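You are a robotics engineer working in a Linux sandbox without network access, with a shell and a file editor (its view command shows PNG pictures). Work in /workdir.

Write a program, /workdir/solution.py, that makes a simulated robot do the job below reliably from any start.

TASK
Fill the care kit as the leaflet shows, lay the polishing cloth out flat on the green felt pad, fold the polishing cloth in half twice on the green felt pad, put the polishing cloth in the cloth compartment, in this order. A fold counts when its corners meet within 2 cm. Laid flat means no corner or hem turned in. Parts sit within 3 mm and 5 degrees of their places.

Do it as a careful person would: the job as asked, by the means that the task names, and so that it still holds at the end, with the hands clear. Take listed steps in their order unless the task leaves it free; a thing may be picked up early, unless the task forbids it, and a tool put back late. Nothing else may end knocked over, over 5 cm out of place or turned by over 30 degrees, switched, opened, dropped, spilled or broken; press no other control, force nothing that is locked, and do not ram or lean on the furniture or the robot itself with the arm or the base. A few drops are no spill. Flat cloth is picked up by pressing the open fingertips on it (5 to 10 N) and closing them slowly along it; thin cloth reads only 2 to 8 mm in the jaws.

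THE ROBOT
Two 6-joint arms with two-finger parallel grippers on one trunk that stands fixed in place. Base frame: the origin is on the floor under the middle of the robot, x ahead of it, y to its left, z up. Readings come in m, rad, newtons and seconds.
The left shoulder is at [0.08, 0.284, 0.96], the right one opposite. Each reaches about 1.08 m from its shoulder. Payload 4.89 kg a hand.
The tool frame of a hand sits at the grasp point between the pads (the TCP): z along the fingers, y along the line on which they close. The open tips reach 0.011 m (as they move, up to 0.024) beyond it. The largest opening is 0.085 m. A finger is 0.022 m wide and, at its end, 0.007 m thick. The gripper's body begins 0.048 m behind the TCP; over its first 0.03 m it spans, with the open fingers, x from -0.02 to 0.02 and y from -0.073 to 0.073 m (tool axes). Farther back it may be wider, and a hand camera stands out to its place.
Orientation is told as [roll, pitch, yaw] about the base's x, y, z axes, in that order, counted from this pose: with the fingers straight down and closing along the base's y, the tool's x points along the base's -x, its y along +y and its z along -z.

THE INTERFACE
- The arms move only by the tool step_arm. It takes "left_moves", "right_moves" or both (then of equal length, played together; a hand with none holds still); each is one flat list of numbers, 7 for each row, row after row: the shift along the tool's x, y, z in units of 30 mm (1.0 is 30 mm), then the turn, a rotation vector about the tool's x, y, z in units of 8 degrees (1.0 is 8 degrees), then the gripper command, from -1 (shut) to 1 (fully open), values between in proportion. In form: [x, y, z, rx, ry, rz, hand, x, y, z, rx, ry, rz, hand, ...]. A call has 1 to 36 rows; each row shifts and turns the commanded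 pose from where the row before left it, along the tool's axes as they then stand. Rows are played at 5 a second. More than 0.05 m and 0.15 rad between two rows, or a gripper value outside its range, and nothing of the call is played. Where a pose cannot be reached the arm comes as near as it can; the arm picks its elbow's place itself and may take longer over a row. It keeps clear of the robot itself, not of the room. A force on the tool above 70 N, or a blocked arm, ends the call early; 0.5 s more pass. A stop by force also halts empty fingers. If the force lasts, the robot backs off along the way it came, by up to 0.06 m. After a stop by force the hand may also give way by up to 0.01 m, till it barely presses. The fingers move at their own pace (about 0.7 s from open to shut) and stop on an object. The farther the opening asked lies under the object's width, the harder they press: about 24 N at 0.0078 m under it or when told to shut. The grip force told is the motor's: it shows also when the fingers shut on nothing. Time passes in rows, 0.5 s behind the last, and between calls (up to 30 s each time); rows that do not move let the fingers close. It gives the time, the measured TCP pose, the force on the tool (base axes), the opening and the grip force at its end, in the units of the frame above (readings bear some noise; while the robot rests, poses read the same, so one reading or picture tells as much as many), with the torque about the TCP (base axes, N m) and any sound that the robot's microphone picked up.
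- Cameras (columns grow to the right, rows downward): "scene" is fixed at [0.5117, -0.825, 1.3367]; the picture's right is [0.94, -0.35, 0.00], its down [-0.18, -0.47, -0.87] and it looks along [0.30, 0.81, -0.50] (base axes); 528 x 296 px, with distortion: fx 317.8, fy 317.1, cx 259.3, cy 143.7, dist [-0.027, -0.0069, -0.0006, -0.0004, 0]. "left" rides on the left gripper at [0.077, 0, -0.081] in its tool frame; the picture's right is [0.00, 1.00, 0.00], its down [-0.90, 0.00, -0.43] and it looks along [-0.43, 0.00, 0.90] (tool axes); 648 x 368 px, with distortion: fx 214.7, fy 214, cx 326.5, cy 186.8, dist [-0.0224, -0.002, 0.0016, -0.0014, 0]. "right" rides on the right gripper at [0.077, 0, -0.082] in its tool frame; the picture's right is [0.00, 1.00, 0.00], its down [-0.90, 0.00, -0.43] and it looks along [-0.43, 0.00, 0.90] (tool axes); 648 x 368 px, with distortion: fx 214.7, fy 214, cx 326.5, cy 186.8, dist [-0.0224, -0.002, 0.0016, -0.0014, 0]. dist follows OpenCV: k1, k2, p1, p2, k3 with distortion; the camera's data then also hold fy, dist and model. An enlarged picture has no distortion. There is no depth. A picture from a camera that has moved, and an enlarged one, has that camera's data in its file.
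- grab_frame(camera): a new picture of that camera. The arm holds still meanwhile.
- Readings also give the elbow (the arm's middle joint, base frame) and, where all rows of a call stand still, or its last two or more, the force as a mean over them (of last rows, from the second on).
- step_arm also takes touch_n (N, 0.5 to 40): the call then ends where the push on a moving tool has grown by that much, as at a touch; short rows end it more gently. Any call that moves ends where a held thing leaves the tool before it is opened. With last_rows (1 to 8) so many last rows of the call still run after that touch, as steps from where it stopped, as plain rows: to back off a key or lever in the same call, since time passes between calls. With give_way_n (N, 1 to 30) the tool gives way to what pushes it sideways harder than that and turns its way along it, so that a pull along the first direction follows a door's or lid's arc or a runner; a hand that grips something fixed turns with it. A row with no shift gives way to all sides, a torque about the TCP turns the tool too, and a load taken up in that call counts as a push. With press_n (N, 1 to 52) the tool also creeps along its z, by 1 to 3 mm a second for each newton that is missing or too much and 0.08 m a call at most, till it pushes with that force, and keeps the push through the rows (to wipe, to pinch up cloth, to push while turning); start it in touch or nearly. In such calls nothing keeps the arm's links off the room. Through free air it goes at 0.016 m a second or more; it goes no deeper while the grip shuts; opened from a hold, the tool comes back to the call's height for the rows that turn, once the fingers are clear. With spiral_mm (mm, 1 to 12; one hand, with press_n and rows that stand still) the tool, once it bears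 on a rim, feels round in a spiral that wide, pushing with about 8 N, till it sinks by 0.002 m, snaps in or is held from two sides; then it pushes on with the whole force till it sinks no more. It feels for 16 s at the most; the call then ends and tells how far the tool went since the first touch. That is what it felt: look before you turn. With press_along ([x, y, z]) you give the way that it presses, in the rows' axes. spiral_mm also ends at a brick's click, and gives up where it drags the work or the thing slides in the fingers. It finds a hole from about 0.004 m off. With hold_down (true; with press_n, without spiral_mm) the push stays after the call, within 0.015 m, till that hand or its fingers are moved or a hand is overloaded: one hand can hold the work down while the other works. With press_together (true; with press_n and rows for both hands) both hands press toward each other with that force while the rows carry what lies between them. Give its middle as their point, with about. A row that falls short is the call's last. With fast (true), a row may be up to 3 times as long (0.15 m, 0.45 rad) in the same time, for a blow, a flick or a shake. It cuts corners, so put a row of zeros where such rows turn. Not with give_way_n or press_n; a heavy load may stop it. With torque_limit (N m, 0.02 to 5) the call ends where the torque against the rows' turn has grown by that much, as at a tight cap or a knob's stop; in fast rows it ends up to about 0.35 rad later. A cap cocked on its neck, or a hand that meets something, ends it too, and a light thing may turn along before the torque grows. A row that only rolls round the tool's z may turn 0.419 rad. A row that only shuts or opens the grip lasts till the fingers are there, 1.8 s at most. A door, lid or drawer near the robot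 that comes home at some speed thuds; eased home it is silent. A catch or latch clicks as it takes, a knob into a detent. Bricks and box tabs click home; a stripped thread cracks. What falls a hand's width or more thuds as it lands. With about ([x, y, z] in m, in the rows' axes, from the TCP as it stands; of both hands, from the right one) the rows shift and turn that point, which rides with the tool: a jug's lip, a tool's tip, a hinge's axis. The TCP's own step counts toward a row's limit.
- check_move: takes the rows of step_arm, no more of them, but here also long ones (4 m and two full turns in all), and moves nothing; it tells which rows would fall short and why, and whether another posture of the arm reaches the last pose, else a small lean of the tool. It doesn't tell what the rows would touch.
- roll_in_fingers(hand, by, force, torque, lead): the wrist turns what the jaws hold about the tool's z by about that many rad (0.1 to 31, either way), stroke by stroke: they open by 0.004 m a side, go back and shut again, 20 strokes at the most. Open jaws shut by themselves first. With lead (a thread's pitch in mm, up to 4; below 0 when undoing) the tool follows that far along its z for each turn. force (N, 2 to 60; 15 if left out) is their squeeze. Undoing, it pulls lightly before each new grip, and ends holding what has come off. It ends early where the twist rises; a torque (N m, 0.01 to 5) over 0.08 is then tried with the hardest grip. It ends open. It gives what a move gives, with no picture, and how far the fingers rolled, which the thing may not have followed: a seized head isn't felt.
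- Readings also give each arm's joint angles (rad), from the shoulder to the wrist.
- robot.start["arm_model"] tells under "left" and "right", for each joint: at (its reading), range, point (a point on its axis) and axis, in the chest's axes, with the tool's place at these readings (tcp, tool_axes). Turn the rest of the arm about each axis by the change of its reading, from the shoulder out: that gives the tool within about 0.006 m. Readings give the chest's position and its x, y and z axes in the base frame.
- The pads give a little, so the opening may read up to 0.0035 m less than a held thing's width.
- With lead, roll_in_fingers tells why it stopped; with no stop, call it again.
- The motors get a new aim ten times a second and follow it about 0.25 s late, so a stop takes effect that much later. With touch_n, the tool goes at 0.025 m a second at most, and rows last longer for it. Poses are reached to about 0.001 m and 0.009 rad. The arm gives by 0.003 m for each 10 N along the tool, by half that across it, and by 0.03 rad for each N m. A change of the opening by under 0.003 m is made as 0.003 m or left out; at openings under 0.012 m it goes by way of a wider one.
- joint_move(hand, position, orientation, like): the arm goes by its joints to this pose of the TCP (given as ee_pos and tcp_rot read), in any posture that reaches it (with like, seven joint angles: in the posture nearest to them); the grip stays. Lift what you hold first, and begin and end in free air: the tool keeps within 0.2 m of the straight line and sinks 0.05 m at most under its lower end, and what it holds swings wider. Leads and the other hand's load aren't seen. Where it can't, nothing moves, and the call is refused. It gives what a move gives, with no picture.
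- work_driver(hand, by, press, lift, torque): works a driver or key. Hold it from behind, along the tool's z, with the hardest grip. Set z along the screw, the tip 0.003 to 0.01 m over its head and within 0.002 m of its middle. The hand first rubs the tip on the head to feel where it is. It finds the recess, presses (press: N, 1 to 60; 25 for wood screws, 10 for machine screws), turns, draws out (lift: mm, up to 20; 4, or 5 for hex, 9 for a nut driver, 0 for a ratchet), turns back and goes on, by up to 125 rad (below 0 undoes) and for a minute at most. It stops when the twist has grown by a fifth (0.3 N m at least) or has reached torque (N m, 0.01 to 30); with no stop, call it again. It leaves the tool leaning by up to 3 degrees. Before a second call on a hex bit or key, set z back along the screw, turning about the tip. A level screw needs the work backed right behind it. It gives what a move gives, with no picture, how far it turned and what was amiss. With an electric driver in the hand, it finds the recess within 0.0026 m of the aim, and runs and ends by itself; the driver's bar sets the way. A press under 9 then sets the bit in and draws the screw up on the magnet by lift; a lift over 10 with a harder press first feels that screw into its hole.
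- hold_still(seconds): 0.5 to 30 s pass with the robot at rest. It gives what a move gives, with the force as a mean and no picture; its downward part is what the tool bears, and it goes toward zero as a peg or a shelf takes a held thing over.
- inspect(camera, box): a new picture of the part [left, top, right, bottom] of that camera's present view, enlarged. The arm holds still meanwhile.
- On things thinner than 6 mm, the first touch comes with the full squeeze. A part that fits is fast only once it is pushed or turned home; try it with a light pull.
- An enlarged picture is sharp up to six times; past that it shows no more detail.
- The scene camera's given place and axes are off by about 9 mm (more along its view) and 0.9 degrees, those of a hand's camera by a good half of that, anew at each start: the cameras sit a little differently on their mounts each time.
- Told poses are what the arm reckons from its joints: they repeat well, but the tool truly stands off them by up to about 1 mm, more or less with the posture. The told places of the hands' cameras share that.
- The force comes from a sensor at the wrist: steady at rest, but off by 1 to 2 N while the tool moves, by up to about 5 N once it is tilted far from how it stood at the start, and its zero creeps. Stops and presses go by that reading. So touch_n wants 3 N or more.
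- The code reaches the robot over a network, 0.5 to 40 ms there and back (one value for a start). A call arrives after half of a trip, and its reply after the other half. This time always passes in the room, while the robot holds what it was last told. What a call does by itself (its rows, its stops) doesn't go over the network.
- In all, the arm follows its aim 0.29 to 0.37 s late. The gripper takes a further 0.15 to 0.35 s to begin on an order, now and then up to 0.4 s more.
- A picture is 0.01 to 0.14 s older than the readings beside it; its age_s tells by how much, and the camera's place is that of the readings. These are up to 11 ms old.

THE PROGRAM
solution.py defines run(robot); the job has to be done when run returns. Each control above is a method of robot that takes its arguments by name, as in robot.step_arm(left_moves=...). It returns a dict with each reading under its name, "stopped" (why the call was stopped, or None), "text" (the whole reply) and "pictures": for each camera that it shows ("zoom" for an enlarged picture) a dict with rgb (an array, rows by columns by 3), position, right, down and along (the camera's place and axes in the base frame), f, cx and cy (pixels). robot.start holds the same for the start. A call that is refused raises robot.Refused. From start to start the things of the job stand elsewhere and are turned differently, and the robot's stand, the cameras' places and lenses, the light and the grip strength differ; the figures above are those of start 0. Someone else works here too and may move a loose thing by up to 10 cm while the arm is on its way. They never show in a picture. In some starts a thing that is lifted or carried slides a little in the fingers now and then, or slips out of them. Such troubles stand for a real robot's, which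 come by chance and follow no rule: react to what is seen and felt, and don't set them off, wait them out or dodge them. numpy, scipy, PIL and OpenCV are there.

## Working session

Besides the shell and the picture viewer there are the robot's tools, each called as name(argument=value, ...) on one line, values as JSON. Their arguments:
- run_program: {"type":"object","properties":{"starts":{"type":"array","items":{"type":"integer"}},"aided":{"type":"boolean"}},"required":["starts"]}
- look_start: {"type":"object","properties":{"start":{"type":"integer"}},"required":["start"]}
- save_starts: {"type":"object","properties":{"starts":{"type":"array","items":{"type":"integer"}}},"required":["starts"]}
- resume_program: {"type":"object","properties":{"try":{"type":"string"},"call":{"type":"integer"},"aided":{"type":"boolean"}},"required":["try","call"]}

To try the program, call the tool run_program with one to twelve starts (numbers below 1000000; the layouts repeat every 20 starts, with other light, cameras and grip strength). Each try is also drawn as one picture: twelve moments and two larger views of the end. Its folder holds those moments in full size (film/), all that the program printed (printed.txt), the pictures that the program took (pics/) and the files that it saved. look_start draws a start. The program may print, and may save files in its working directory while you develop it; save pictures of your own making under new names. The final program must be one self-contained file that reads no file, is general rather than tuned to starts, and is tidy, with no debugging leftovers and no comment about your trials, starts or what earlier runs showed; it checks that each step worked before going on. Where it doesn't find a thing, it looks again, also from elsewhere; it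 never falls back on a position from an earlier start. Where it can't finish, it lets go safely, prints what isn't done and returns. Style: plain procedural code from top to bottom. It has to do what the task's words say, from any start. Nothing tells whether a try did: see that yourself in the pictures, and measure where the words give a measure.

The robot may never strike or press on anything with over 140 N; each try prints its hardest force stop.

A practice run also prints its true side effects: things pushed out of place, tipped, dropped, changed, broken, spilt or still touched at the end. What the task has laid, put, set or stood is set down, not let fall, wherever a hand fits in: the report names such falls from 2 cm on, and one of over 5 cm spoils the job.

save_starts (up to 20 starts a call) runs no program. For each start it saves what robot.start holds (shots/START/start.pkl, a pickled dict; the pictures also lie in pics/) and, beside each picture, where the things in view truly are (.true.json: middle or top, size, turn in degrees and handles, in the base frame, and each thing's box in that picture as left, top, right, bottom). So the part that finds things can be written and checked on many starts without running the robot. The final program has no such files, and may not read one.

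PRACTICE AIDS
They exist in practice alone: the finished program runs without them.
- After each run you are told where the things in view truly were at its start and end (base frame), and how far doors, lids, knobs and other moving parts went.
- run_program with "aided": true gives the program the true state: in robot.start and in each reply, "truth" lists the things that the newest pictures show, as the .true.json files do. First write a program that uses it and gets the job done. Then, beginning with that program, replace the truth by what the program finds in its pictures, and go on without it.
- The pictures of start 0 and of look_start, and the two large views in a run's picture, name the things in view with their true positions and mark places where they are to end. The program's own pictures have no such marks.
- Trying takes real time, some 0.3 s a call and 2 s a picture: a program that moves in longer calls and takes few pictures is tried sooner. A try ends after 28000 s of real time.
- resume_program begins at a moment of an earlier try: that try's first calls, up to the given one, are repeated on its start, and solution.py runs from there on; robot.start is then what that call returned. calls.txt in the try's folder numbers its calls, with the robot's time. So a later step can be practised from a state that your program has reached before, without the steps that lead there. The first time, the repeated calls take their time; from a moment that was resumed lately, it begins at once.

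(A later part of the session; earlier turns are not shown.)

```bash
cd /workdir && cat src/50_spread.py src/60_fold.py src/70_run.py
```

```text
# ---------------------------------------------------------------- laying the cloth out

SIDE = 0.294
CELL = 0.001
SNAG_FORCE = 6


def pad_top():
    return S["table"] + PAD_SIZE[2]


def cloth_points(pic, centre, half, z, in_tray=False, past_edge=-0.002):
    """The cloth as points a millimetre apart at the height z; none if it is not there."""
    pics = without([pic], packed_shapes() + ([] if in_tray else [tray_points(0.004)]))
    plan = plan_view(pics, "cloth on pine" if in_tray else "cloth", centre, half, [z], CELL)
    cells = grid(centre, half, z, CELL)
    labels, _ = ndimage.label(ndimage.binary_closing((plan > 0.5) & (cells[..., 0] > S["edge"] - past_edge)))
    sizes = np.bincount(labels.ravel())
    sizes[0] = 0
    return cells[(sizes > max(0.4 * sizes.max(), 0.003 / CELL ** 2))[labels]]


def area(points):
    return len(points) * CELL ** 2


def farthest(points, way):
    return points[(points @ way).argmax()]


def leftward(way):
    return np.cross(UP, way)


def corners_of(points):
    """The cloth's corners, anticlockwise from the far left one, and the width of the bluntest."""
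    skew = wrap(np.radians(cv2.minAreaRect(points[:, :2].astype(np.float32) * 1000)[2]), QUARTER)
    corners, blunt = [], 0.0
    for k in range(4):
        way = heading(skew + (k + 0.5) * QUARTER)
        corners.append(farthest(points, way))
        blunt = max(blunt, np.ptp(points[(points - corners[-1]) @ way > -0.005] @ leftward(way)))
    return np.array(corners), blunt


def sight_cloth():
    """The cloth, wherever it lies on the bench."""
    for x, y in ((-0.05, 0.28), (-0.05, 0.0), (0.0, 0.5)):
        move("left", view_pose("left", S["pad"], x, y, 0.27), step=0.048, width=0)
        points = cloth_points(look("left"), here("left")[:3], 0.5, S["table"] + 0.01)
        if len(points):
            return points
    raise Stuck("the cloth was not found")


def holds_cloth(hand):
    return 0.0007 < opening(hand) < 0.009


def clamped(hands, thickest):
    """Whether the jaws have shut on cloth no thicker than this; slow ones are given another moment."""
    if max(opening(hand) for hand in hands) >= thickest:
        set_grip(hands, 0)
    return all(0.0007 < opening(hand) < thickest for hand in hands)


def grasp_tip(heap):
    """Take the raised corner of the heap by its faces, with the left hand."""
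    outward, pitch = heading(np.radians(-139)), np.radians(38)
    near = farthest(heap, outward) - 0.04 * outward
    close = cloth_points(look_down("left", near, 0.14, 0.2), near, 0.12, S["table"] + 0.009)
    if not len(close):
        return False
    tip = farthest(close, outward)
    yaw = bearing(heap.mean(0) - tip) + 0.1
    spot = at_height(tip, S["table"] + 0.011 * np.sin(pitch) + 0.002) + 0.011 * heading(yaw)
    q = pose(spot, yaw, pitch * heading(yaw)[:2])
    back = shifted(q, -0.04 * heading(yaw) + 0.005 * UP)
    move("left", shifted(back, 0.06 * UP), back, width=0.028)
    move("left", q, step=0.01)
    set_grip(["left"], 0)
    return clamped(["left"], 0.009)


def corner_pose(spot, yaw, slant):
    """The left hand's pose with a corner in it; the slant lets the cloth's diagonal hang straight."""
    return reachable("left", spot, yaw, -slant * heading(yaw)[:2])


def hang_before_edge(y, yaw):
    """Lift the held cloth clear and let it down before the table's edge."""
    x, low, high, start = S["edge"], S["table"] + 0.025, S["table"] + 0.38, here("left")
    lifted = 0.9 * at_height(start, S["table"] + 0.13) + 0.1 * vec(x, y, high)
    move("left", reachable("left", lifted, start[3], start[4:] / 2),
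         pose(vec(x + 0.1, (start[1] + y) / 2, high), (start[3] + yaw) / 2),
         corner_pose(vec(x - 0.12, y, high), yaw, 0.8), corner_pose(vec(x - 0.12, y, low + 0.125), yaw, 0.8), step=0.035)
    move("left", corner_pose(vec(x - 0.035, y, low), yaw, 0.8), step=0.02)


def drag(way):
    """Draw the held cloth along a way. Where it catches on the table's edge, lift it free and go on."""
    for slope in (0.7, 1.0, 1.3, 1.5):
        if move("left", *way, step=0.005, touch_n=SNAG_FORCE) or not touched():
            break
        q = here("left")
        span = max(q[0] - S["edge"], 0.03)
        freeing = [shifted(q, vec(span * np.cos(a) - span, 0, span * np.sin(a))) for a in (0.5 * slope, slope)]
        move("left", shifted(q, vec(-0.012, 0, 0.005)), *freeing, step=0.02)
        move("left", shifted(freeing[1], 0.02 * vec(np.cos(slope), 0, np.sin(slope))), step=0.005, touch_n=SNAG_FORCE)
        move("left", freeing[0], shifted(q, vec(-0.012, 0, 0)), step=0.02)
        way = [p for p in way if apart(p, way[-1]) < apart(q, way[-1])]
    return holds_cloth("left") and apart(here("left"), way[-1]) < 0.012


def wing_spans(axis):
    """How far the held cloth reaches to the right and to the left of the line along which it was drawn."""
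    points = cloth_points(look("right"), S["pad"][:3] + (0, 0.08, 0), 0.36, pad_top())
    aside = (points - here("left")[:3]) @ leftward(heading(axis))
    return -aside.min(initial=0), aside.max(initial=0)


def draw_onto_pad(yaw):
    """Draw the held cloth over the table's edge, which opens it, and swing it round square onto the pad."""
    arc = [placed(S["pad"], vec(0.118, -0.118, PAD_SIZE[2] + 0.012))]
    for k in range(8):
        arc.insert(0, at_height(arc[0] - 0.036 * heading((k - 7.5) * np.pi / 32 - 0.87), S["table"] + 0.02))
    hang_before_edge(arc[0][1], yaw)
    straight = [corner_pose(vec(S["edge"] + 0.12, *arc[0][1:]), yaw, 0.8), corner_pose(arc[0], yaw, 0.5)]
    if not drag(straight) or min(wing_spans(0)) < 0.155:
        return False
    swing = [corner_pose(arc[k], yaw - k * np.pi / 32, 0.5 - 0.05 * k) for k in range(1, 9)]
    return drag(swing)


def let_go(hands, width=0.03):
    set_grip(hands, width)
    follow({hand: [shifted(here(hand), 0.08 * UP - 0.015 * tool_axes(here(hand))[:, 2])] for hand in hands}, 0.03)


def lay_corner_down():
    q, ahead = here("left"), heading(-QUARTER / 2)
    low = shifted(q, 0.008 * ahead + (pad_top() + 0.008 - q[2]) * UP)
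    way = [low, shifted(low, 0.016 * ahead + 0.005 * UP), shifted(low, 0.03 * ahead + 0.006 * UP),
           shifted(low, 0.02 * ahead + 0.08 * UP)]
    follow({"left": [reachable("left", p[:3], p[3], p[4:]) for p in way]}, 0.008, widths=[0, 0.032, 0.032, 0.032])
    stroke(q[:3] - 0.014 * ahead, 0.015 * ahead)


def stroke(spot, shift):
    """Press the shut fingertips on the cloth and slide it along with them."""
    hand = "left" if spot[1] > S["pad"][1] or spot[0] > S["pad"][0] else "right"
    if hand == "right":
        move("left", pose(vec(S["edge"] + 0.1, S["pad"][1] + 0.2, S["table"] + 0.28)), step=0.048)
    q = reachable(hand, at_height(spot, pad_top()) + shift + 0.02 * UP)
    q = shifted(q, -shift - 0.02 * UP)
    move(hand, reachable(hand, q[:3] + 0.1 * UP), shifted(q, 0.015 * UP), width=0)
    move(hand, shifted(q, -0.008 * UP), step=0.004, touch_n=3)
    q = shifted(here(hand), -0.0015 * UP)
    move(hand, q, shifted(q, shift), step=0.006)
    move(hand, shifted(q, shift + 0.01 * UP), reachable(hand, q[:3] + shift + 0.1 * UP))
    if hand == "right":
        watch_pad()


def squared(corners):
    """Where the corners of the smooth cloth belong if its longer diagonal stays as it lies."""
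    k = int(apart(corners[1], corners[3]) > apart(corners[0], corners[2]))
    middle, out = (corners[k] + corners[k + 2]) / 2, unit(corners[k] - corners[k + 2])
    return np.array([middle + SIDE / np.sqrt(2) * turn((j - k) * QUARTER) @ out for j in range(4)])


def on_pad(points, margin):
    return np.abs((points - S["pad"][:3]) @ turn(S["pad"][3]))[:, :2].max() < PAD_SIZE[0] / 2 + margin


def smoothed_corners():
    """Stroke the pleats out of the cloth. Returns its corners if it then lies flat on the pad, else None."""
    for strokes_left in (3, 2, 1, 0):
        points = cloth_points(look_down("left", S["pad"][:3], 0.3, 0.5), S["pad"][:3], 0.26, pad_top() + 0.001)
        if area(points) < 0.75 * SIDE ** 2:
            return None
        corners, blunt = corners_of(points)
        lacks = squared(corners) - corners
        slack = np.linalg.norm(lacks, axis=1)
        if slack.max() < (0.006 if strokes_left > 1 else 0.01):
            return corners if blunt < 0.022 and area(points) > 0.93 * SIDE ** 2 and on_pad(corners, 0.015) else None
        for k in np.flatnonzero(slack > 0.005) if strokes_left else ():
            stroke(corners[k] + 0.03 * unit(points.mean(0) - corners[k]), lacks[k] + 0.002 * unit(lacks[k]))
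    return None


def watch_pad():
    """Put the right hand where its camera sees the pad and the left arm has room."""
    move("right", pose(vec(S["edge"] + 0.02, S["pad"][1] - 0.22, S["table"] + 0.28), 0, (0, 0.35)), step=0.048, width=0)


def spread_cloth():
    """Lay the heap out flat on the pad. Returns the cloth's corners."""
    watch_pad()
    for _ in range(4):
        if grasp_tip(sight_cloth()):
            break
        let_go(["left"])
    else:
        raise Stuck("no corner of the cloth could be taken")
    for attempt in range(6):
        if draw_onto_pad(QUARTER if attempt % 2 else 0.2 - QUARTER):
            break
    else:
        raise Stuck("the cloth did not open")
    lay_corner_down()
    corners = smoothed_corners()
    if corners is None:
        raise Stuck("the cloth does not lie flat")
    return corners


# ---------------------------------------------------------------- folding the cloth and putting it away

PINCH_WIDTH = 0.033
OVERHANG = 0.027
HEM_PITCH = 1.1
CREASE_PITCH = 1.2
CREASE_BITE = 0.007
TOE_IN = {"left": 0.1, "right": -0.4}


def pinch_pose(hand, spot, yaw, lean):
    """The pose for a pinch of flat cloth; it leans only in the plane of the pads, as far as reach demands."""
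    while True:
        q = pose(spot + 0.011 * abs(np.sin(lean)) * UP + 0.02 * lean * heading(yaw), yaw, lean * heading(yaw)[:2])
        outward = np.sign((spot - S["base"][hand]) @ heading(yaw))
        if stretch(hand, shifted(q, 0.01 * UP)) < LONGEST_STRETCH + 0.005 or abs(lean) > 0.6:
            return q
        lean += 0.03 * outward


def pinch(poses):
    """Press the open fingertips on the flat cloth, shut them slowly and lift it a little.

    Returns whether each hand has a clean, thin ridge; if not, the cloth is put down again.
    """
    follow({hand: [reachable(hand, q[:3] + 0.07 * UP, q[3], q[4:]), shifted(q, 0.01 * UP)]
            for hand, q in poses.items()}, widths=[PINCH_WIDTH] * 2)
    pressed = {}
    for hand, q in poses.items():
        move(hand, shifted(q, 0.004 * UP), shifted(q, -0.01 * UP), step=0.004, touch_n=3)
        pressed[hand] = shifted(q, (here(hand)[2] - q[2] - 0.0033) * UP)
    follow({hand: [q] * 8 for hand, q in pressed.items()}, widths=[*np.linspace(PINCH_WIDTH, 0, 7), 0])
    if clamped(list(poses), 0.004):
        follow({hand: [shifted(q, 0.025 * UP)] for hand, q in pressed.items()}, 0.012)
        if all(holds_cloth(hand) for hand in poses):
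            return True
    follow({hand: [shifted(q, 0.008 * UP)] for hand, q in pressed.items()}, 0.012)
    let_go(list(poses))
    return False


def strip_middle():
    """The y of the folded cloth's middle: on the pad, and where both arms reach it."""
    return np.clip(0.13, S["pad"][1] - 0.075, S["pad"][1] + 0.075)


def far_hem(spots, along):
    """From the left hand as it stands: where the strip's far end is, in line with each of these spots."""
    centre = np.mean(spots, 0)
    points = cloth_points(look("left", centre, 0.2), centre, 0.12, pad_top() + 0.002)
    in_line = [points[np.abs((points - spot) @ leftward(along)) < 0.01] - spot for spot in spots]
    return np.array([spot + along * ((line @ along).max() if len(line) else 0) for spot, line in zip(spots, in_line)])


def pinch_middles(corners, aside):
    """Pinch the middles of the cloth's far and near hems."""
    poses = {}
    for hand, left, right, side, lean in (("left", corners[0], corners[3], -1, 0.0), ("right", corners[1], corners[2], 1, 0.1)):
        hem = unit(right - left)
        spot = left + (max(apart(left, right) / 2, SIDE / 2 - 0.001) + aside) * hem + side * 0.015 * leftward(hem)
        poses[hand] = pinch_pose(hand, at_height(spot, pad_top()), bearing(leftward(hem)), lean)
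    return pinch(poses)


def fold_once():
    """Lift the pinched cloth so that it hangs double, and lay it down on the pad as a strip.

    The strip is then drawn toward the robot till its end juts out over the table's edge.
    """
    start = {hand: here(hand) for hand in HANDS}
    span, skew = apart(start["left"], start["right"]), bearing(start["left"] - start["right"])
    first = at_height(start["left"] + start["right"], 2 * pad_top()) / 2

    def carry(way, step):
        follow({hand: [reachable(hand, middle + side * span * heading(angle), start[hand][3] + angle - skew,
                                 start[hand][4:]) for middle, angle in way]
                for hand, side in (("left", 0.5), ("right", -0.5))}, step)

    last, left = vec(S["pad"][0] - 0.025, strip_middle() - 0.074, pad_top()), vec(0, 1, 0)
    carry([(first + 0.08 * UP, skew), (first + 0.15 * UP, skew), (last + 0.17 * left + 0.17 * UP, 0)], 0.02)
    carry([(last + behind * left + height * UP, 0)
           for behind, height in ((0.17, 0.135), (0.14, 0.125), (0.08, 0.08), (0, 0.012))], 0.015)
    last = vec(S["edge"] - 0.003 + span / 2, last[1], pad_top() + 0.012)
    for _ in range(3):
        if not all(holds_cloth(hand) for hand in HANDS):
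            break
        carry([(last, 0.025)], 0.012)
        end = far_hem([at_height(here("left"), pad_top()) + (0.02, 0.105, 0)], vec(1, 0, 0))[0]
        lack = OVERHANG - SIDE + end[0] - S["edge"]
        if -0.005 < lack < 0.003:
            break
        last[0] -= np.clip(lack if lack > 0 else lack - 0.008, -0.03, 0.03)
    held = all(holds_cloth(hand) for hand in HANDS)
    let_go(HANDS)
    return held


def sight_folded(height, size, thickness):
    """The folded cloth's points, its corners, and the way from its near end to its far end."""
    park("right")
    spot = vec(S["pad"][0] - 0.03, strip_middle(), S["table"])
    points = cloth_points(look_down("left", spot, height, size), spot, 0.24, pad_top() + thickness)
    if not len(points):
        return points, np.zeros((4, 3)), vec(1, 0, 0)
    corners = corners_of(points)[0] * (1, 1, 0) + pad_top() * UP
    return points, corners, unit(corners[0] + corners[3] - corners[1] - corners[2])


def is_neat(points, along, length, width):
    """Whether the cloth fills a rectangle that is no larger than this."""
    sides = (np.ptp(points @ along), np.ptp(points @ leftward(along))) if len(points) else (0, 0)
    return 0.8 * length < sides[0] < length and 0.75 * width < sides[1] < width and area(points) > 0.8 * np.prod(sides)


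def hem_pose(hand, tip, along, pitch):
    """A hand's pose on a hem that runs across a direction. It is pitched forward as far as reach demands."""
    while True:
        tilt = Rotation.from_rotvec(-pitch * leftward(along)) * Rotation.from_rotvec(-TOE_IN[hand] * along)
        q = pose_of(tip, tilt.as_matrix() @ tool_axes(pose(tip, bearing(along) - np.sign(TOE_IN[hand]) * QUARTER)))
        if stretch(hand, q) < LONGEST_STRETCH or pitch > 0.7:
            return q
        pitch += 0.02


def follow_hem(way, along, step, widths=None):
    """Move both hands; each entry of the way holds their fingertips' places and their pitch."""
    return follow({hand: [hem_pose(hand, tips[k], along, pitch) for tips, pitch in way]
                   for k, hand in enumerate(HANDS)}, step, widths)


def grasp_hem(near, along):
    """Take the strip's drooping end by its faces; the lower fingers swing it up before the jaws shut."""
    def jaws(gap, ahead, height):
        lower = near + ahead * along + height * UP
        return lower + gap / 2 * (np.cos(HEM_PITCH) * along + np.sin(HEM_PITCH) * UP), HEM_PITCH

    aside = np.outer((1, -1), leftward(along))
    way_in = [(near + 0.1 * aside + 0.18 * UP, 0.4), (near + 0.02 * aside - 0.04 * along + 0.08 * UP, 0.9),
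              jaws(0.056, -0.045, -0.03), jaws(0.056, -0.02, -0.03), jaws(0.056, 0.005, -0.03)]
    closing = [(0.056, 0.005, -0.024), (0.05, 0.005, -0.018), (0.044, 0.004, -0.012), (0.038, 0.002, -0.006),
               (0.032, 0, -0.001), (0.024, 0, 0.001), (0.016, -0.001, 0.002), (0.008, -0.002, 0.003)] + [(0, 0, 0.006)] * 3
    if follow_hem(way_in, along, 0.035, [0.056] * 5):
        follow_hem([jaws(*stage) for stage in closing], along, 0.02, [stage[0] for stage in closing])
        if clamped(HANDS, 0.005):
            return True
    follow_hem(way_in[::-1], along, 0.035, [0.056] * 5)
    return False


def fold_again(corners, along):
    """Turn the end of the strip that juts out over onto its other end."""
    far_left, near_left, near_right, far_right = corners
    near = np.array([near_left - 0.022 * leftward(along), near_right + 0.026 * leftward(along)])
    near -= np.outer(near[:, 0] - S["edge"] + 0.009, along) / along[0]
    far = far_left - np.outer((0.022, 0.022 + apart(*near)), unit(far_left - far_right))
    bite = SIDE - np.linalg.norm(far - near, axis=1)
    if bite.min() < 0.004 or not grasp_hem(near, along):
        return False

    def arch(end, stations):
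        follow_hem([(near + share * (end - near) + height * UP, pitch) for share, height, pitch in stations], along, 0.02)

    arch(far - np.outer(bite + 0.02, along),
         ((0.03, 0.045, 0.9), (0.15, 0.075, 0.55), (0.32, 0.085, 0.2), (0.5, 0.08, 0), (0.66, 0.07, -0.15)))
    end = far_hem(far, along) - np.outer(bite + 0.015, along)
    arch(end, ((0.85, 0.045, -0.2), (1, 0.019, 0)))
    held = all(opening(hand) > 0.0007 for hand in HANDS)
    follow_hem([(end + ahead * along + height * UP, 0) for ahead, height in ((0.012, 0.019), (0.03, 0.016), (0.03, 0.046))],
               along, 0.005, [0.03] * 3)
    follow_hem([(end + 0.04 * np.outer((1, -1), leftward(along)) + 0.13 * UP, 0)], along, 0.04)
    return held


def sweep_corners(corner, along):
    """Pass the shut fingertips low over the place where the cloth's corners meet, to lay down any that stands up."""
    out = unit(2 * along + leftward(along))
    way = [reachable("left", corner + ahead * out + height * UP, bearing(out))
           for ahead, height in ((-0.045, 0.05), (-0.045, 0.012), (-0.03, 0.0085), (0.022, 0.0075), (0.03, 0.05))]
    move("left", way[0], step=0.048, width=0)
    move("left", *way[1:], step=0.012)


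def fold_cloth(corners):
    """Fold the flat cloth twice. Returns the packet's points and its direction."""
    for aside in (0, -0.003, 0.003, 0):
        if pinch_middles(corners, aside):
            break
        watch_pad()
        corners = smoothed_corners()
        if corners is None:
            raise Stuck("the cloth no longer lies flat")
    else:
        raise Stuck("the cloth could not be pinched")
    fold_once()
    for _ in range(3):
        strip, corners, along = sight_folded(0.26, 0.44, 0.002)
        if not is_neat(strip, along, 0.3, 0.175):
            raise Stuck("the first fold is not neat")
        if fold_again(corners, along):
            break
    park("right")
    sweep_corners(corners[0], along)
    packet, _, along = sight_folded(0.22, 0.36, 0.005)
    if not is_neat(packet, along, 0.175, 0.175):
        raise Stuck("the second fold is not neat")
    return packet, along


def overhang_at(y):
    """How far the cloth juts out over the table's edge."""
    spot = vec(S["edge"], y, S["table"])
    move("right", pose(spot + (0.065, 0, 0.07)))
    points = cloth_points(look("right", spot, 0.16), spot, 0.08, S["table"] + 0.002, past_edge=0.05)
    return S["edge"] - points[np.abs(points[:, 1] - y) < 0.01][:, 0].min(initial=S["edge"] + 0.08)


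def draw_to_edge(way_down, y):
    """Come down on the packet with the open fingertips and draw it along, till they stand over the table's edge."""
    move("right", shifted(way_down[0], 0.08 * UP), shifted(way_down[0], 0.016 * UP), width=0.04)
    move("right", *way_down, step=0.003)
    move("right", here("right"), here("right"), press_n=6)
    move("right", pose(vec(min(S["edge"] + 0.006, here("right")[0]), y, here("right")[2])), step=0.006, press_n=6)
    last = pose(vec(S["edge"] - 0.007, y, here("right")[2] - 0.002))
    move("right", shifted(here("right"), -0.002 * UP), last, step=0.006)
    move("right", shifted(last, 0.04 * UP), step=0.015)


def slide_to_edge(points, along):
    """Iron the packet's last fold into a flat crease and draw it by that till it juts out over the table's edge.

    The flat crease ties the top layer to the bottom one, so that the layers do not slide on each other.
    Returns the y at which it juts out, and by how much.
    """
    across = leftward(along)
    middle = ((points @ across).max() + (points @ across).min()) / 2
    crease = farthest(points[np.abs(points @ across - middle) < 0.001], -along)
    y, level = crease[1], pad_top() - tip_shortfall(0.04)
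    draw_to_edge([pose(at_height(crease + behind * along, level + height), bearing(along))
                  for behind, height in ((0.003, 0.014), (0.013, 0.008), (0.015, 0.005))], y)
    juts = overhang_at(y)
    if -0.01 < juts < CREASE_BITE + 0.002:
        draw_to_edge([pose(vec(S["edge"] + 0.011 - juts, y, level + height)) for height in (0.01, 0.003)], y)
        juts = overhang_at(y)
    return y, juts


def grasp_crease(y, juts):
    """Take the crease that juts out by its faces; the lower finger comes up under it as the jaws shut."""
    bite = min(CREASE_BITE - juts, -0.003)

    def jaws(gap, ahead, height):
        lower = vec(S["edge"] + ahead, y, S["table"] + height)
        return pose(lower + gap / 2 * vec(np.cos(CREASE_PITCH), 0, np.sin(CREASE_PITCH)), -QUARTER, (CREASE_PITCH, 0))

    if juts < CREASE_BITE:
        return False
    way_in = [pose(vec(S["edge"] - 0.04, y, S["table"] + 0.09), -QUARTER, (0.8, 0))]
    way_in += [jaws(0.048, bite - back, -0.022) for back in (0.04, 0.016, 0)]
    closing = [(0.04, -0.014), (0.032, -0.007), (0.024, -0.002), (0.016, 0), (0.008, 0.001)] + [(0, 0.003)] * 3
    if move("right", *way_in, step=0.025, width=0.048):
        follow({"right": [jaws(gap, bite, height) for gap, height in closing]}, 0.02, [gap for gap, _ in closing])
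        if clamped(["right"], 0.007):
            return True
    move("right", *way_in[::-1], step=0.025, width=0.048)
    return False


def lay_in_compartment():
    """Lift the held packet till it hangs, and draw it over the tray's near wall, which keeps its layers together.

    The fingers point the way of the draw, so that the packet meets the wall with its bulging side.
    """
    ahead = heading(wrap(S["tray"][3], np.pi))
    floor, q = placed(S["tray"], COMPARTMENT), here("right")

    def at(x, height, pitch):
        return reachable("right", floor + x * ahead + height * UP, bearing(ahead) - QUARTER, pitch * ahead[:2])

    peel = [pose(q[:3] + (x, 0, z), -QUARTER, (pitch, 0)) for x, z, pitch in ((0, 0.04, 1.0), (0.03, 0.1, 0.7), (0.08, 0.18, 0.5))]
    move("right", *peel, at(-0.135, 0.18, 0.5), step=0.02)
    move("right", at(-0.135, 0.155, 0.5), at(-0.08, 0.14, 0.4), step=0.014)
    move("right", at(-0.02, 0.09, 0.3), at(0.03, 0.045, 0.2), at(0.058, 0.018, 0.2), step=0.014)
    q = here("right")
    follow({"right": [q, q, shifted(q, 0.01 * UP + 0.008 * ahead), shifted(q, 0.1 * UP + 0.008 * ahead)]}, 0.015, [0.022] * 4)


def lies_in_compartment():
    pic = view_tray(COMPARTMENT[1])
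    floor = placed(S["tray"], COMPARTMENT)
    points = cloth_points(pic, floor, 0.16, floor[2] + 0.008, in_tray=True)
    return area(points) > 0.6 * (SIDE / 2) ** 2 and np.abs((points - floor) @ turn(S["tray"][3]))[:, :2].max() < 0.098


def stow_cloth(packet, along):
    park("left")
    view_tray(COMPARTMENT[1])
    for _ in range(3):
        if len(packet) and grasp_crease(*slide_to_edge(packet, along)):
            break
        packet, _, along = sight_folded(0.22, 0.36, 0.005)
        park("left")
    else:
        raise Stuck("the folded cloth could not be taken")
    lay_in_compartment()
    if not lies_in_compartment():
        raise Stuck("the cloth does not lie within its compartment")


# ---------------------------------------------------------------- the job

def leave():
    """Set down on the pad whatever the hands still hold, and take them clear."""
    holding = [hand for hand in HANDS if S["grip"][hand] == 0 and opening(hand) > 0.0007]
    if holding:
        start = np.mean([here(hand)[:3] for hand in holding], 0)
        over = placed(S["pad"], vec(-0.06, 0, 0.3))
        follow({hand: [shifted(here(hand), (over[2] - start[2]) * UP), shifted(here(hand), over - start)] for hand in holding})
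        follow({hand: [shifted(here(hand), -0.28 * UP)] for hand in holding}, 0.005, touch_n=4)
        let_go(holding, max(opening(hand) for hand in holding) + 0.02)
    for hand in HANDS:
        park(hand)


def run(robot):
    begin(robot)
    to_do = ["fill the care kit", "lay the cloth out flat", "fold the cloth twice", "put the cloth in its compartment"]
    try:
        survey()
        fill_kit()
        to_do.pop(0)
        corners = spread_cloth()
        to_do.pop(0)
        packet, along = fold_cloth(corners)
        to_do.pop(0)
        stow_cloth(packet, along)
        print("The job is done.")
    except (Stuck, robot.Refused) as reason:
        print(f"Stopped, as {reason}. Not done: {'; '.join(to_do)}.")
    if "edge" in S:
        leave()
```

```bash
cd /workdir && cat src/35_survey.py src/40_kit.py
```

```text
# ---------------------------------------------------------------- getting to know the bench

TOUCH_GAP = 0.0016


class Stuck(Exception):
    """The job cannot go on."""


def view_pose(hand, place, x, y, z, yaw=0.0, lean=0.0):
    return reachable(hand, placed(place, vec(x, y, z)), place[3] + yaw, lean * heading(place[3])[:2])


def look_down(hand, spot, height, size):
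    """An enlarged picture of a place from straight above it, with the fingers shut."""
    move(hand, reachable(hand, vec(spot[0] + 0.1 * (0.3 - height), spot[1], S["table"] + height)), step=0.048, width=0)
    return look(hand, spot, size)


def park(hand):
    """Take a hand up and off to its own side."""
    q = here(hand)
    high = max(q[2], S["table"] + 0.2)
    side = S["pad"][1] + (0.36 if hand == "left" else -0.5)
    move(hand, reachable(hand, at_height(q, high), q[3]), pose(vec(S["edge"], side, S["table"] + 0.25)), step=0.048)


def sight_pad():
    pic = prepared(S["robot"].start["pictures"]["left"], "left", here("left"), opening("left"))
    for y, lean in ((0.2, (0, 0)), (0.3, (0.3, -0.3)), (0.4, (0.3, 0.3))):
        pad = find_pad(pic, 0.75)
        if pad is not None:
            return pad
        move("left", pose(vec(0.65, y, 1.1), 0, lean), width=0)
        pic = look("left")
    raise Stuck("the felt pad was not found")


def feel_table():
    """The table's height, from a touch on the pad."""
    spot = placed(S["pad"], vec(-0.06, 0.05, 0))
    move("left", pose(spot + 0.04 * UP), step=0.048)
    move("left", pose(spot - 0.05 * UP), step=0.005, touch_n=3)
    if not touched():
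        raise Stuck("the felt pad is not where it was seen")
    return here("left")[2] - PAD_SIZE[2] - TOUCH_GAP


def sight_tray(near, hidden=lambda: []):
    """The tray's place, seen from above a point or else from both sides of it."""
    for aside in (0.0, -0.15, 0.15):
        move("right", view_pose("right", vec(*near[:2], S["table"], 0), -0.15, aside, 0.24, 0, -0.1), step=0.048)
        tray = find_tray(without([look("right")], hidden()), near, 0.25)
        if tray is not None:
            return tray
    raise Stuck("the tray was not found")


def overview(aside=0.0):
    """Three pictures of the table's front part, from which the loose parts are placed."""
    pics = []
    tray = vec(*S["tray"][:3], 0)
    for y in sorted((0.08, -0.08, -0.24), key=lambda y: abs(tray[1] + y - here("right")[1])):
        q = view_pose("right", tray, -0.15 + abs(aside), y + aside, 0.22, 3 * aside, -0.2)
        move("right", q, step=0.048, width=0)
        pics.append(look("right"))
    if S["end"] is None:
        start = vec(S["edge"] + 0.12, tray[1] - 0.18, S["table"])
        end = table_ends(pics, start, vec(0, -1, 0), np.linspace(-0.1, 0.1, 21))
        S["end"] = start[1] - (end or 0.4)
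    spot_parts(pics, tray[:3] + (-0.08, -0.05, 0), 0.45)


def survey():
    """Find the pad, the table and the tray, and with them how the hand cameras truly sit."""
    S.update(packed=[], loose={}, tray=None, end=None)
    S["pad"] = sight_pad()
    move("left", view_pose("left", S["pad"], -0.06, 0, 0.24), step=0.048, width=0)
    S["grey"].clear()
    pics = {"left": [look("left")], "right": []}
    again = find_pad(pics["left"][0], S["pad"][2])
    S["pad"] = S["pad"] if again is None else again
    S["pad"][2] = S["table"] = feel_table()
    move("left", shifted(here("left"), 0.1 * UP), step=0.048)
    S["grip"]["right"] = 0
    S["tray"] = sight_tray(S["pad"][:3] + (0.05, -0.4, 0))
    for left, right in (((-0.04, 0.02, 0.22, 1.4), (-0.03, -0.10, 0.13, 1.4)),
                        ((-0.08, 0.10, 0.12, 0, 0.5), (-0.06, -0.08, 0.24, 0, 0.45)),
                        ((-0.04, 0.00, 0.22, -1.5), (-0.03, -0.13, 0.13, -1.4))):
        follow({"left": [view_pose("left", S["pad"], *left)], "right": [view_pose("right", S["tray"], *right)]}, 0.048)
        for hand in HANDS:
            pics[hand].append(look(hand))
    S["pad"] = fit_edges(pics["left"], S["pad"], pad_model, (0.02, 0.008, 0.004), calibrate=True)[0]
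    S["tray"] = fit_edges(pics["right"], S["tray"], tray_model, (0.016, 0.008, 0.004, 0.003), calibrate=True)[0]
    rim = placed(S["pad"], vec(-PAD_SIZE[0] / 2, 0, 0))
    corrected = [aimed(pic, S["mount"]["left"]) for pic in pics["left"]]
    margin = table_ends(corrected, rim, vec(-1, 0, 0), np.linspace(-0.15, 0.15, 31))
    if margin is None:
        raise Stuck("the table's front edge was not found")
    S["edge"] = rim[0] - margin
    park("left")


# ---------------------------------------------------------------- filling the kit

CAMERA_BOX = ((0.02, 0.0, -0.14), (0.10, 0.035, -0.09))
HOVER = 0.118
POCKET_DEPTH = TRAY_PLATE - TRAY_FLOOR

# Where a pocket is felt for, in steps along the pads (the way in which a part can slide) and across them.
PROBE_STEP = 0.0015
PROBES = ((0, 0), (1, 0), (-1, 0), (0, 1), (0, -1), (1, 1), (-1, -1), (1, -1), (-1, 1),
          (2, 0), (-2, 0), (0, 2), (0, -2), (3, 0), (-3, 0), (4, 0), (-4, 0))


def tray_rims():
    """Points on the tops of the tray's walls and of its divider."""
    rims = [rectangle_edges((0, 0), np.subtract(TRAY_SIZE[:2], 2 * inset), z, 0.004, 0)[0]
            for inset in (0, TRAY_WALL) for z in (TRAY_SIZE[2], TRAY_SIZE[2] - 0.006)]
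    divider = [(x, y, TRAY_SIZE[2]) for x in np.arange(-0.096, 0.097, 0.004) for y in (-0.031, -0.025)]
    return placed(S["tray"], np.concatenate(rims + [divider]))


def obstacles(but=None):
    return np.concatenate([tray_rims()] + packed_shapes(0) + loose_shapes(but, 0))


def clearance(q, width, points, more=()):
    """The least gap between these points and the hand."""
    local = (points[np.linalg.norm(points[:, :2] - q[:2], axis=1) < 0.13] - q[:3]) @ tool_axes(q)
    local[:, 1] = np.abs(local[:, 1])
    gap = 0.05
    for low, high in (*finger_boxes(width), CAMERA_BOX, *more):
        out = np.maximum(low - local, local - high)
        gap = (np.linalg.norm(np.maximum(out, 0), axis=1) + np.minimum(out.max(1), 0)).min(initial=gap)
    return gap


def grasp_pose(name, place, grasp):
    """The hand's pose on a part that stands at a place. It leans only in the plane of the pads."""
    yaw = place[3] + grasp["turn"]
    height = PARTS[name]["hold"] + 0.011 * abs(np.sin(grasp["lean"])) - tip_shortfall(grasp["width"])
    return pose(place[:3] + grasp["along"] * heading(yaw) + height * UP, yaw, grasp["lean"] * heading(yaw)[:2])


def within_reach(q):
    outward = arm_plane("right", q[:3])
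    return abs(q[3] - outward) < 2.9 and all(stretch("right", shifted(q, z * UP)) < LONGEST_STRETCH for z in (0, 0.1))


def plan_grasp(name, goal):
    """The grasp, and the turns of the part at both ends, that leave the fingers the most room."""
    part, place, near = PARTS[name], S["loose"][name], obstacles(but=name)
    if np.size(part["size"]) == 1:
        kinds = [dict(turn=0.0, along=0.0, width=part["width"])]
        starts, ends = np.radians(range(-130, 131, 10)), goal[3] + np.radians(range(-100, 101, 5))
    else:
        kinds = [dict(turn=0.0, along=a, width=part["size"][1]) for a in (0, -0.012, 0.012, -0.022, 0.022)]
        kinds += [dict(turn=QUARTER, along=0.0, width=part["size"][0])]
        starts, ends = wrap(place[3], np.pi) + np.pi * vec(-1, 0, 1), goal[3] + np.pi * vec(-1, 0)
    options = []
    for kind in kinds:
        for end in ends:
            for lean in np.arange(0, 0.45, 0.03) * np.sign(np.cos(end + kind["turn"] - arm_plane("right", goal[:3]))):
                grasp = dict(kind, lean=lean, end=end - goal[3])
                q = grasp_pose(name, vec(*goal[:3], end), grasp)
                if within_reach(q) and abs(q[3]) < 2:
                    room = clearance(q, kind["width"] + 0.005, near)
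                    worth = min(room, 0.004) - 0.0004 * abs(q[3]) - 0.004 * abs(lean) - 0.05 * abs(kind["along"])
                    options.append((worth - 0.003 * (kind["width"] > 0.07), room, grasp))
                    break
    best = None
    for worth, room, grasp in sorted(options, key=lambda option: -option[0])[:8]:
        for start in starts:
            for spare in (0.02, 0.012):
                trial = dict(grasp, start=start, open=min(grasp["width"] + spare, WIDEST))
                q = grasp_pose(name, vec(*place[:3], start), trial)
                if within_reach(q):
                    gap = clearance(q, trial["open"], near)
                    total = worth + min(gap, 0.008) + 0.1 * spare - 0.0005 * abs(start - goal[3] - grasp["end"])
                    if best is None or total > best[0]:
                        best = (total, dict(trial, room=min(room, gap)))


def start_place(name, grasp):
    place = S["loose"][name]
    is_round = np.size(PARTS[name]["size"]) == 1
    return vec(*place[:3], grasp["start"] + (0 if is_round else wrap(place[3] - grasp["start"], np.pi)))


def rise(hand, z):
    q = here(hand)
    if q[2] < z - 0.005:
        move(hand, shifted(q, (z - q[2]) * UP))


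def pick_part(name, goal):
    """Take hold of a part. Returns the grasp, or None if the part was not where it had been seen."""
    grasp = plan_grasp(name, goal)
    for _ in range(3):
        if grasp is None:
            return None
        seen = S["loose"][name]
        q = grasp_pose(name, start_place(name, grasp), grasp)
        move("right", shifted(q, (S["table"] + HOVER - q[2]) * UP), step=0.048, width=grasp["open"])
        pic = look("right", seen[:3] + 0.03 * UP, 0.24)
        if not parts_unmoved(pic):
            return None
        S["loose"][name], met = fit_part(without([pic], loose_shapes(but=name))[0], name, S["loose"][name])
        if met < 0.55:
            return None
        q = grasp_pose(name, start_place(name, grasp), grasp)
        if apart(seen, S["loose"][name]) < 0.012 and \
                clearance(q, grasp["open"], obstacles(but=name)) > min(grasp["room"], 0.004) - 0.002:
            break
        grasp = plan_grasp(name, goal)
    else:
        return None
    clear = shifted(q, (height_of(name) - PARTS[name]["hold"] + 0.012) * UP)
    move("right", clear)
    move("right", q, step=0.005, touch_n=5)
    if S["now"]["stopped"]:
        return None
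    settle("right", q)
    set_grip(["right"], 0)
    if not holds_part(grasp):
        set_grip(["right"], grasp["open"])
        return None
    return grasp


def held_place(name, grasp):
    """Where the part in the right hand is, going by the hand's pose."""
    q = here("right")
    yaw = q[3] - grasp["turn"]
    return vec(*(q[:3] - grasp_pose(name, vec(0, 0, 0, yaw), grasp)[:3]), yaw)


def holds_part(grasp):
    return abs(opening("right") - grasp["width"] + 0.001) < 0.004


def seat_pose(name, grasp):
    return grasp_pose(name, pocket_place(name) + (0, 0, 0, grasp["end"]), grasp)


def carry_part(name, grasp, q):
    """Bring the held part over a pose, no higher than what stands on the way demands."""
    part, start, near = PARTS[name], here("right"), obstacles(but=name)
    half = np.max(part["size"]) / 2 + abs(grasp["along"])
    load = ((-half, 0, -0.03), (half, half, part["hold"] + half * abs(grasp["lean"])))
    for z in grasp_pose(name, vec(0, 0, S["table"], 0), grasp)[2] + np.arange(0.042, 0.12, 0.006):
        a, b = shifted(start, max(z - start[2], 0) * UP), shifted(q, (z - q[2]) * UP)
        if min(clearance(a + (b - a) * k, grasp["width"], near, [load]) for k in np.linspace(0.1, 0.9, 25)) > 0.006:
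            break
    return move("right", a, step=0.02) and move("right", b, step=0.03) and holds_part(grasp)


def track_tray(pic, hidden=()):
    """Follow the tray, which lies loose, in a picture. False if it is no longer close to its place."""
    masked = without([pic], packed_shapes() + loose_shapes() + list(hidden))
    place, met = fit_edges(masked, S["tray"], tray_model, (0.008, 0.004, 0.002))
    if met > 0.6:
        S["tray"] = place
    return met > 0.6


def lower_onto(q, above):
    """Go straight down on a pose till the hand or its load touches. Returns how far short of it that is."""
    start = shifted(q, above * UP)
    move("right", start, step=0.02)
    settle("right", start)
    move("right", shifted(q, -0.003 * UP), step=0.003, touch_n=4)
    return here("right")[2] - q[2]


def seat_part(name, grasp, probes):
    """Lower the held part into its pocket; where it lands on the rim, try again close by."""
    seat, short = seat_pose(name, grasp), POCKET_DEPTH + 0.004
    for along, across in probes:
        short = lower_onto(shifted(seat, PROBE_STEP * turn(seat[3]) @ vec(along, across, 0)), short + 0.005)
        if 0.003 < short < 0.8 * POCKET_DEPTH:
            move("right", shifted(here("right"), -(short + 0.002) * UP), step=0.003, touch_n=9)
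        if not holds_part(grasp):
            return False
        if here("right")[2] - seat[2] < 0.6 * POCKET_DEPTH:
            return True
        move("right", shifted(here("right"), 0.005 * UP))
    return False


def pack_part(name):
    """Take a part to its pocket. If it will not go in, it is set down again where it stood."""
    grasp = pick_part(name, pocket_place(name))
    if grasp is None:
        return False
    back = here("right")
    del S["loose"][name]

    def in_hand():
        return [part_points(name, held_place(name, grasp), 0.006)]

    for probes in (PROBES[:5], PROBES[:9], PROBES):
        if not carry_part(name, grasp, seat_pose(name, grasp)):
            break
        if not track_tray(look("right", pocket_place(name)[:3], 0.26), in_hand()):
            S["tray"] = sight_tray(S["tray"][:3], in_hand)
        elif seat_part(name, grasp, probes):
            S["packed"].append(name)
            break
    if name not in S["packed"] and holds_part(grasp) and carry_part(name, grasp, back):
        lower_onto(back, 0.02)
    set_grip(["right"], grasp["width"] + 0.005)
    return name in S["packed"]


def view_tray(y):
    """A picture from above a point on the tray's middle line, with the tray's place brought up to date."""
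    for _ in range(2):
        pic = look_down("right", placed(S["tray"], vec(0, y, TRAY_PLATE)), 0.19, 0.34)
        if track_tray(pic):
            break
        S["tray"] = sight_tray(S["tray"][:3])
    return pic


def in_pocket(pic, name):
    place = pocket_place(name)
    hiding = [part_points(other, pocket_place(other), 0.002) for other in S["packed"]
              if other != name and height_of(other) > height_of(name) - 0.005]
    tone = "black on pine" if PARTS[name]["tone"] == "black" else None
    return match_part(without([pic], hiding), name, place, 0.008, 0.001, place[2], tone)[0] > 0.16


def empty_pockets():
    """The parts that are not in their pockets, seen from up to three sides."""
    missing = list(PARTS)
    for y in (-0.1, -0.05, -0.15):
        if missing:
            pic = view_tray(y)
            missing = [name for name in missing if not in_pocket(pic, name)]
    return missing


def find_and_pack(name):
    for attempt, aside in enumerate((0, 0, 0.06, -0.06, 0)):
        if attempt or name not in S["loose"]:
            S["tray"] = sight_tray(S["tray"][:3])
            overview(aside)
        done = name in S["loose"] and pack_part(name)
        rise("right", S["table"] + HOVER)
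        if done:
            return
    raise Stuck(f"the {name} could not be packed")


def fill_kit():
    overview()
    missing = list(PARTS)
    for _ in range(2):
        for name in missing:
            find_and_pack(name)
        missing = empty_pockets()
        if not missing:
            return
        S["packed"] = [name for name in PARTS if name not in missing]
    raise Stuck(f"the {missing[0]} does not stay in its pocket")
```

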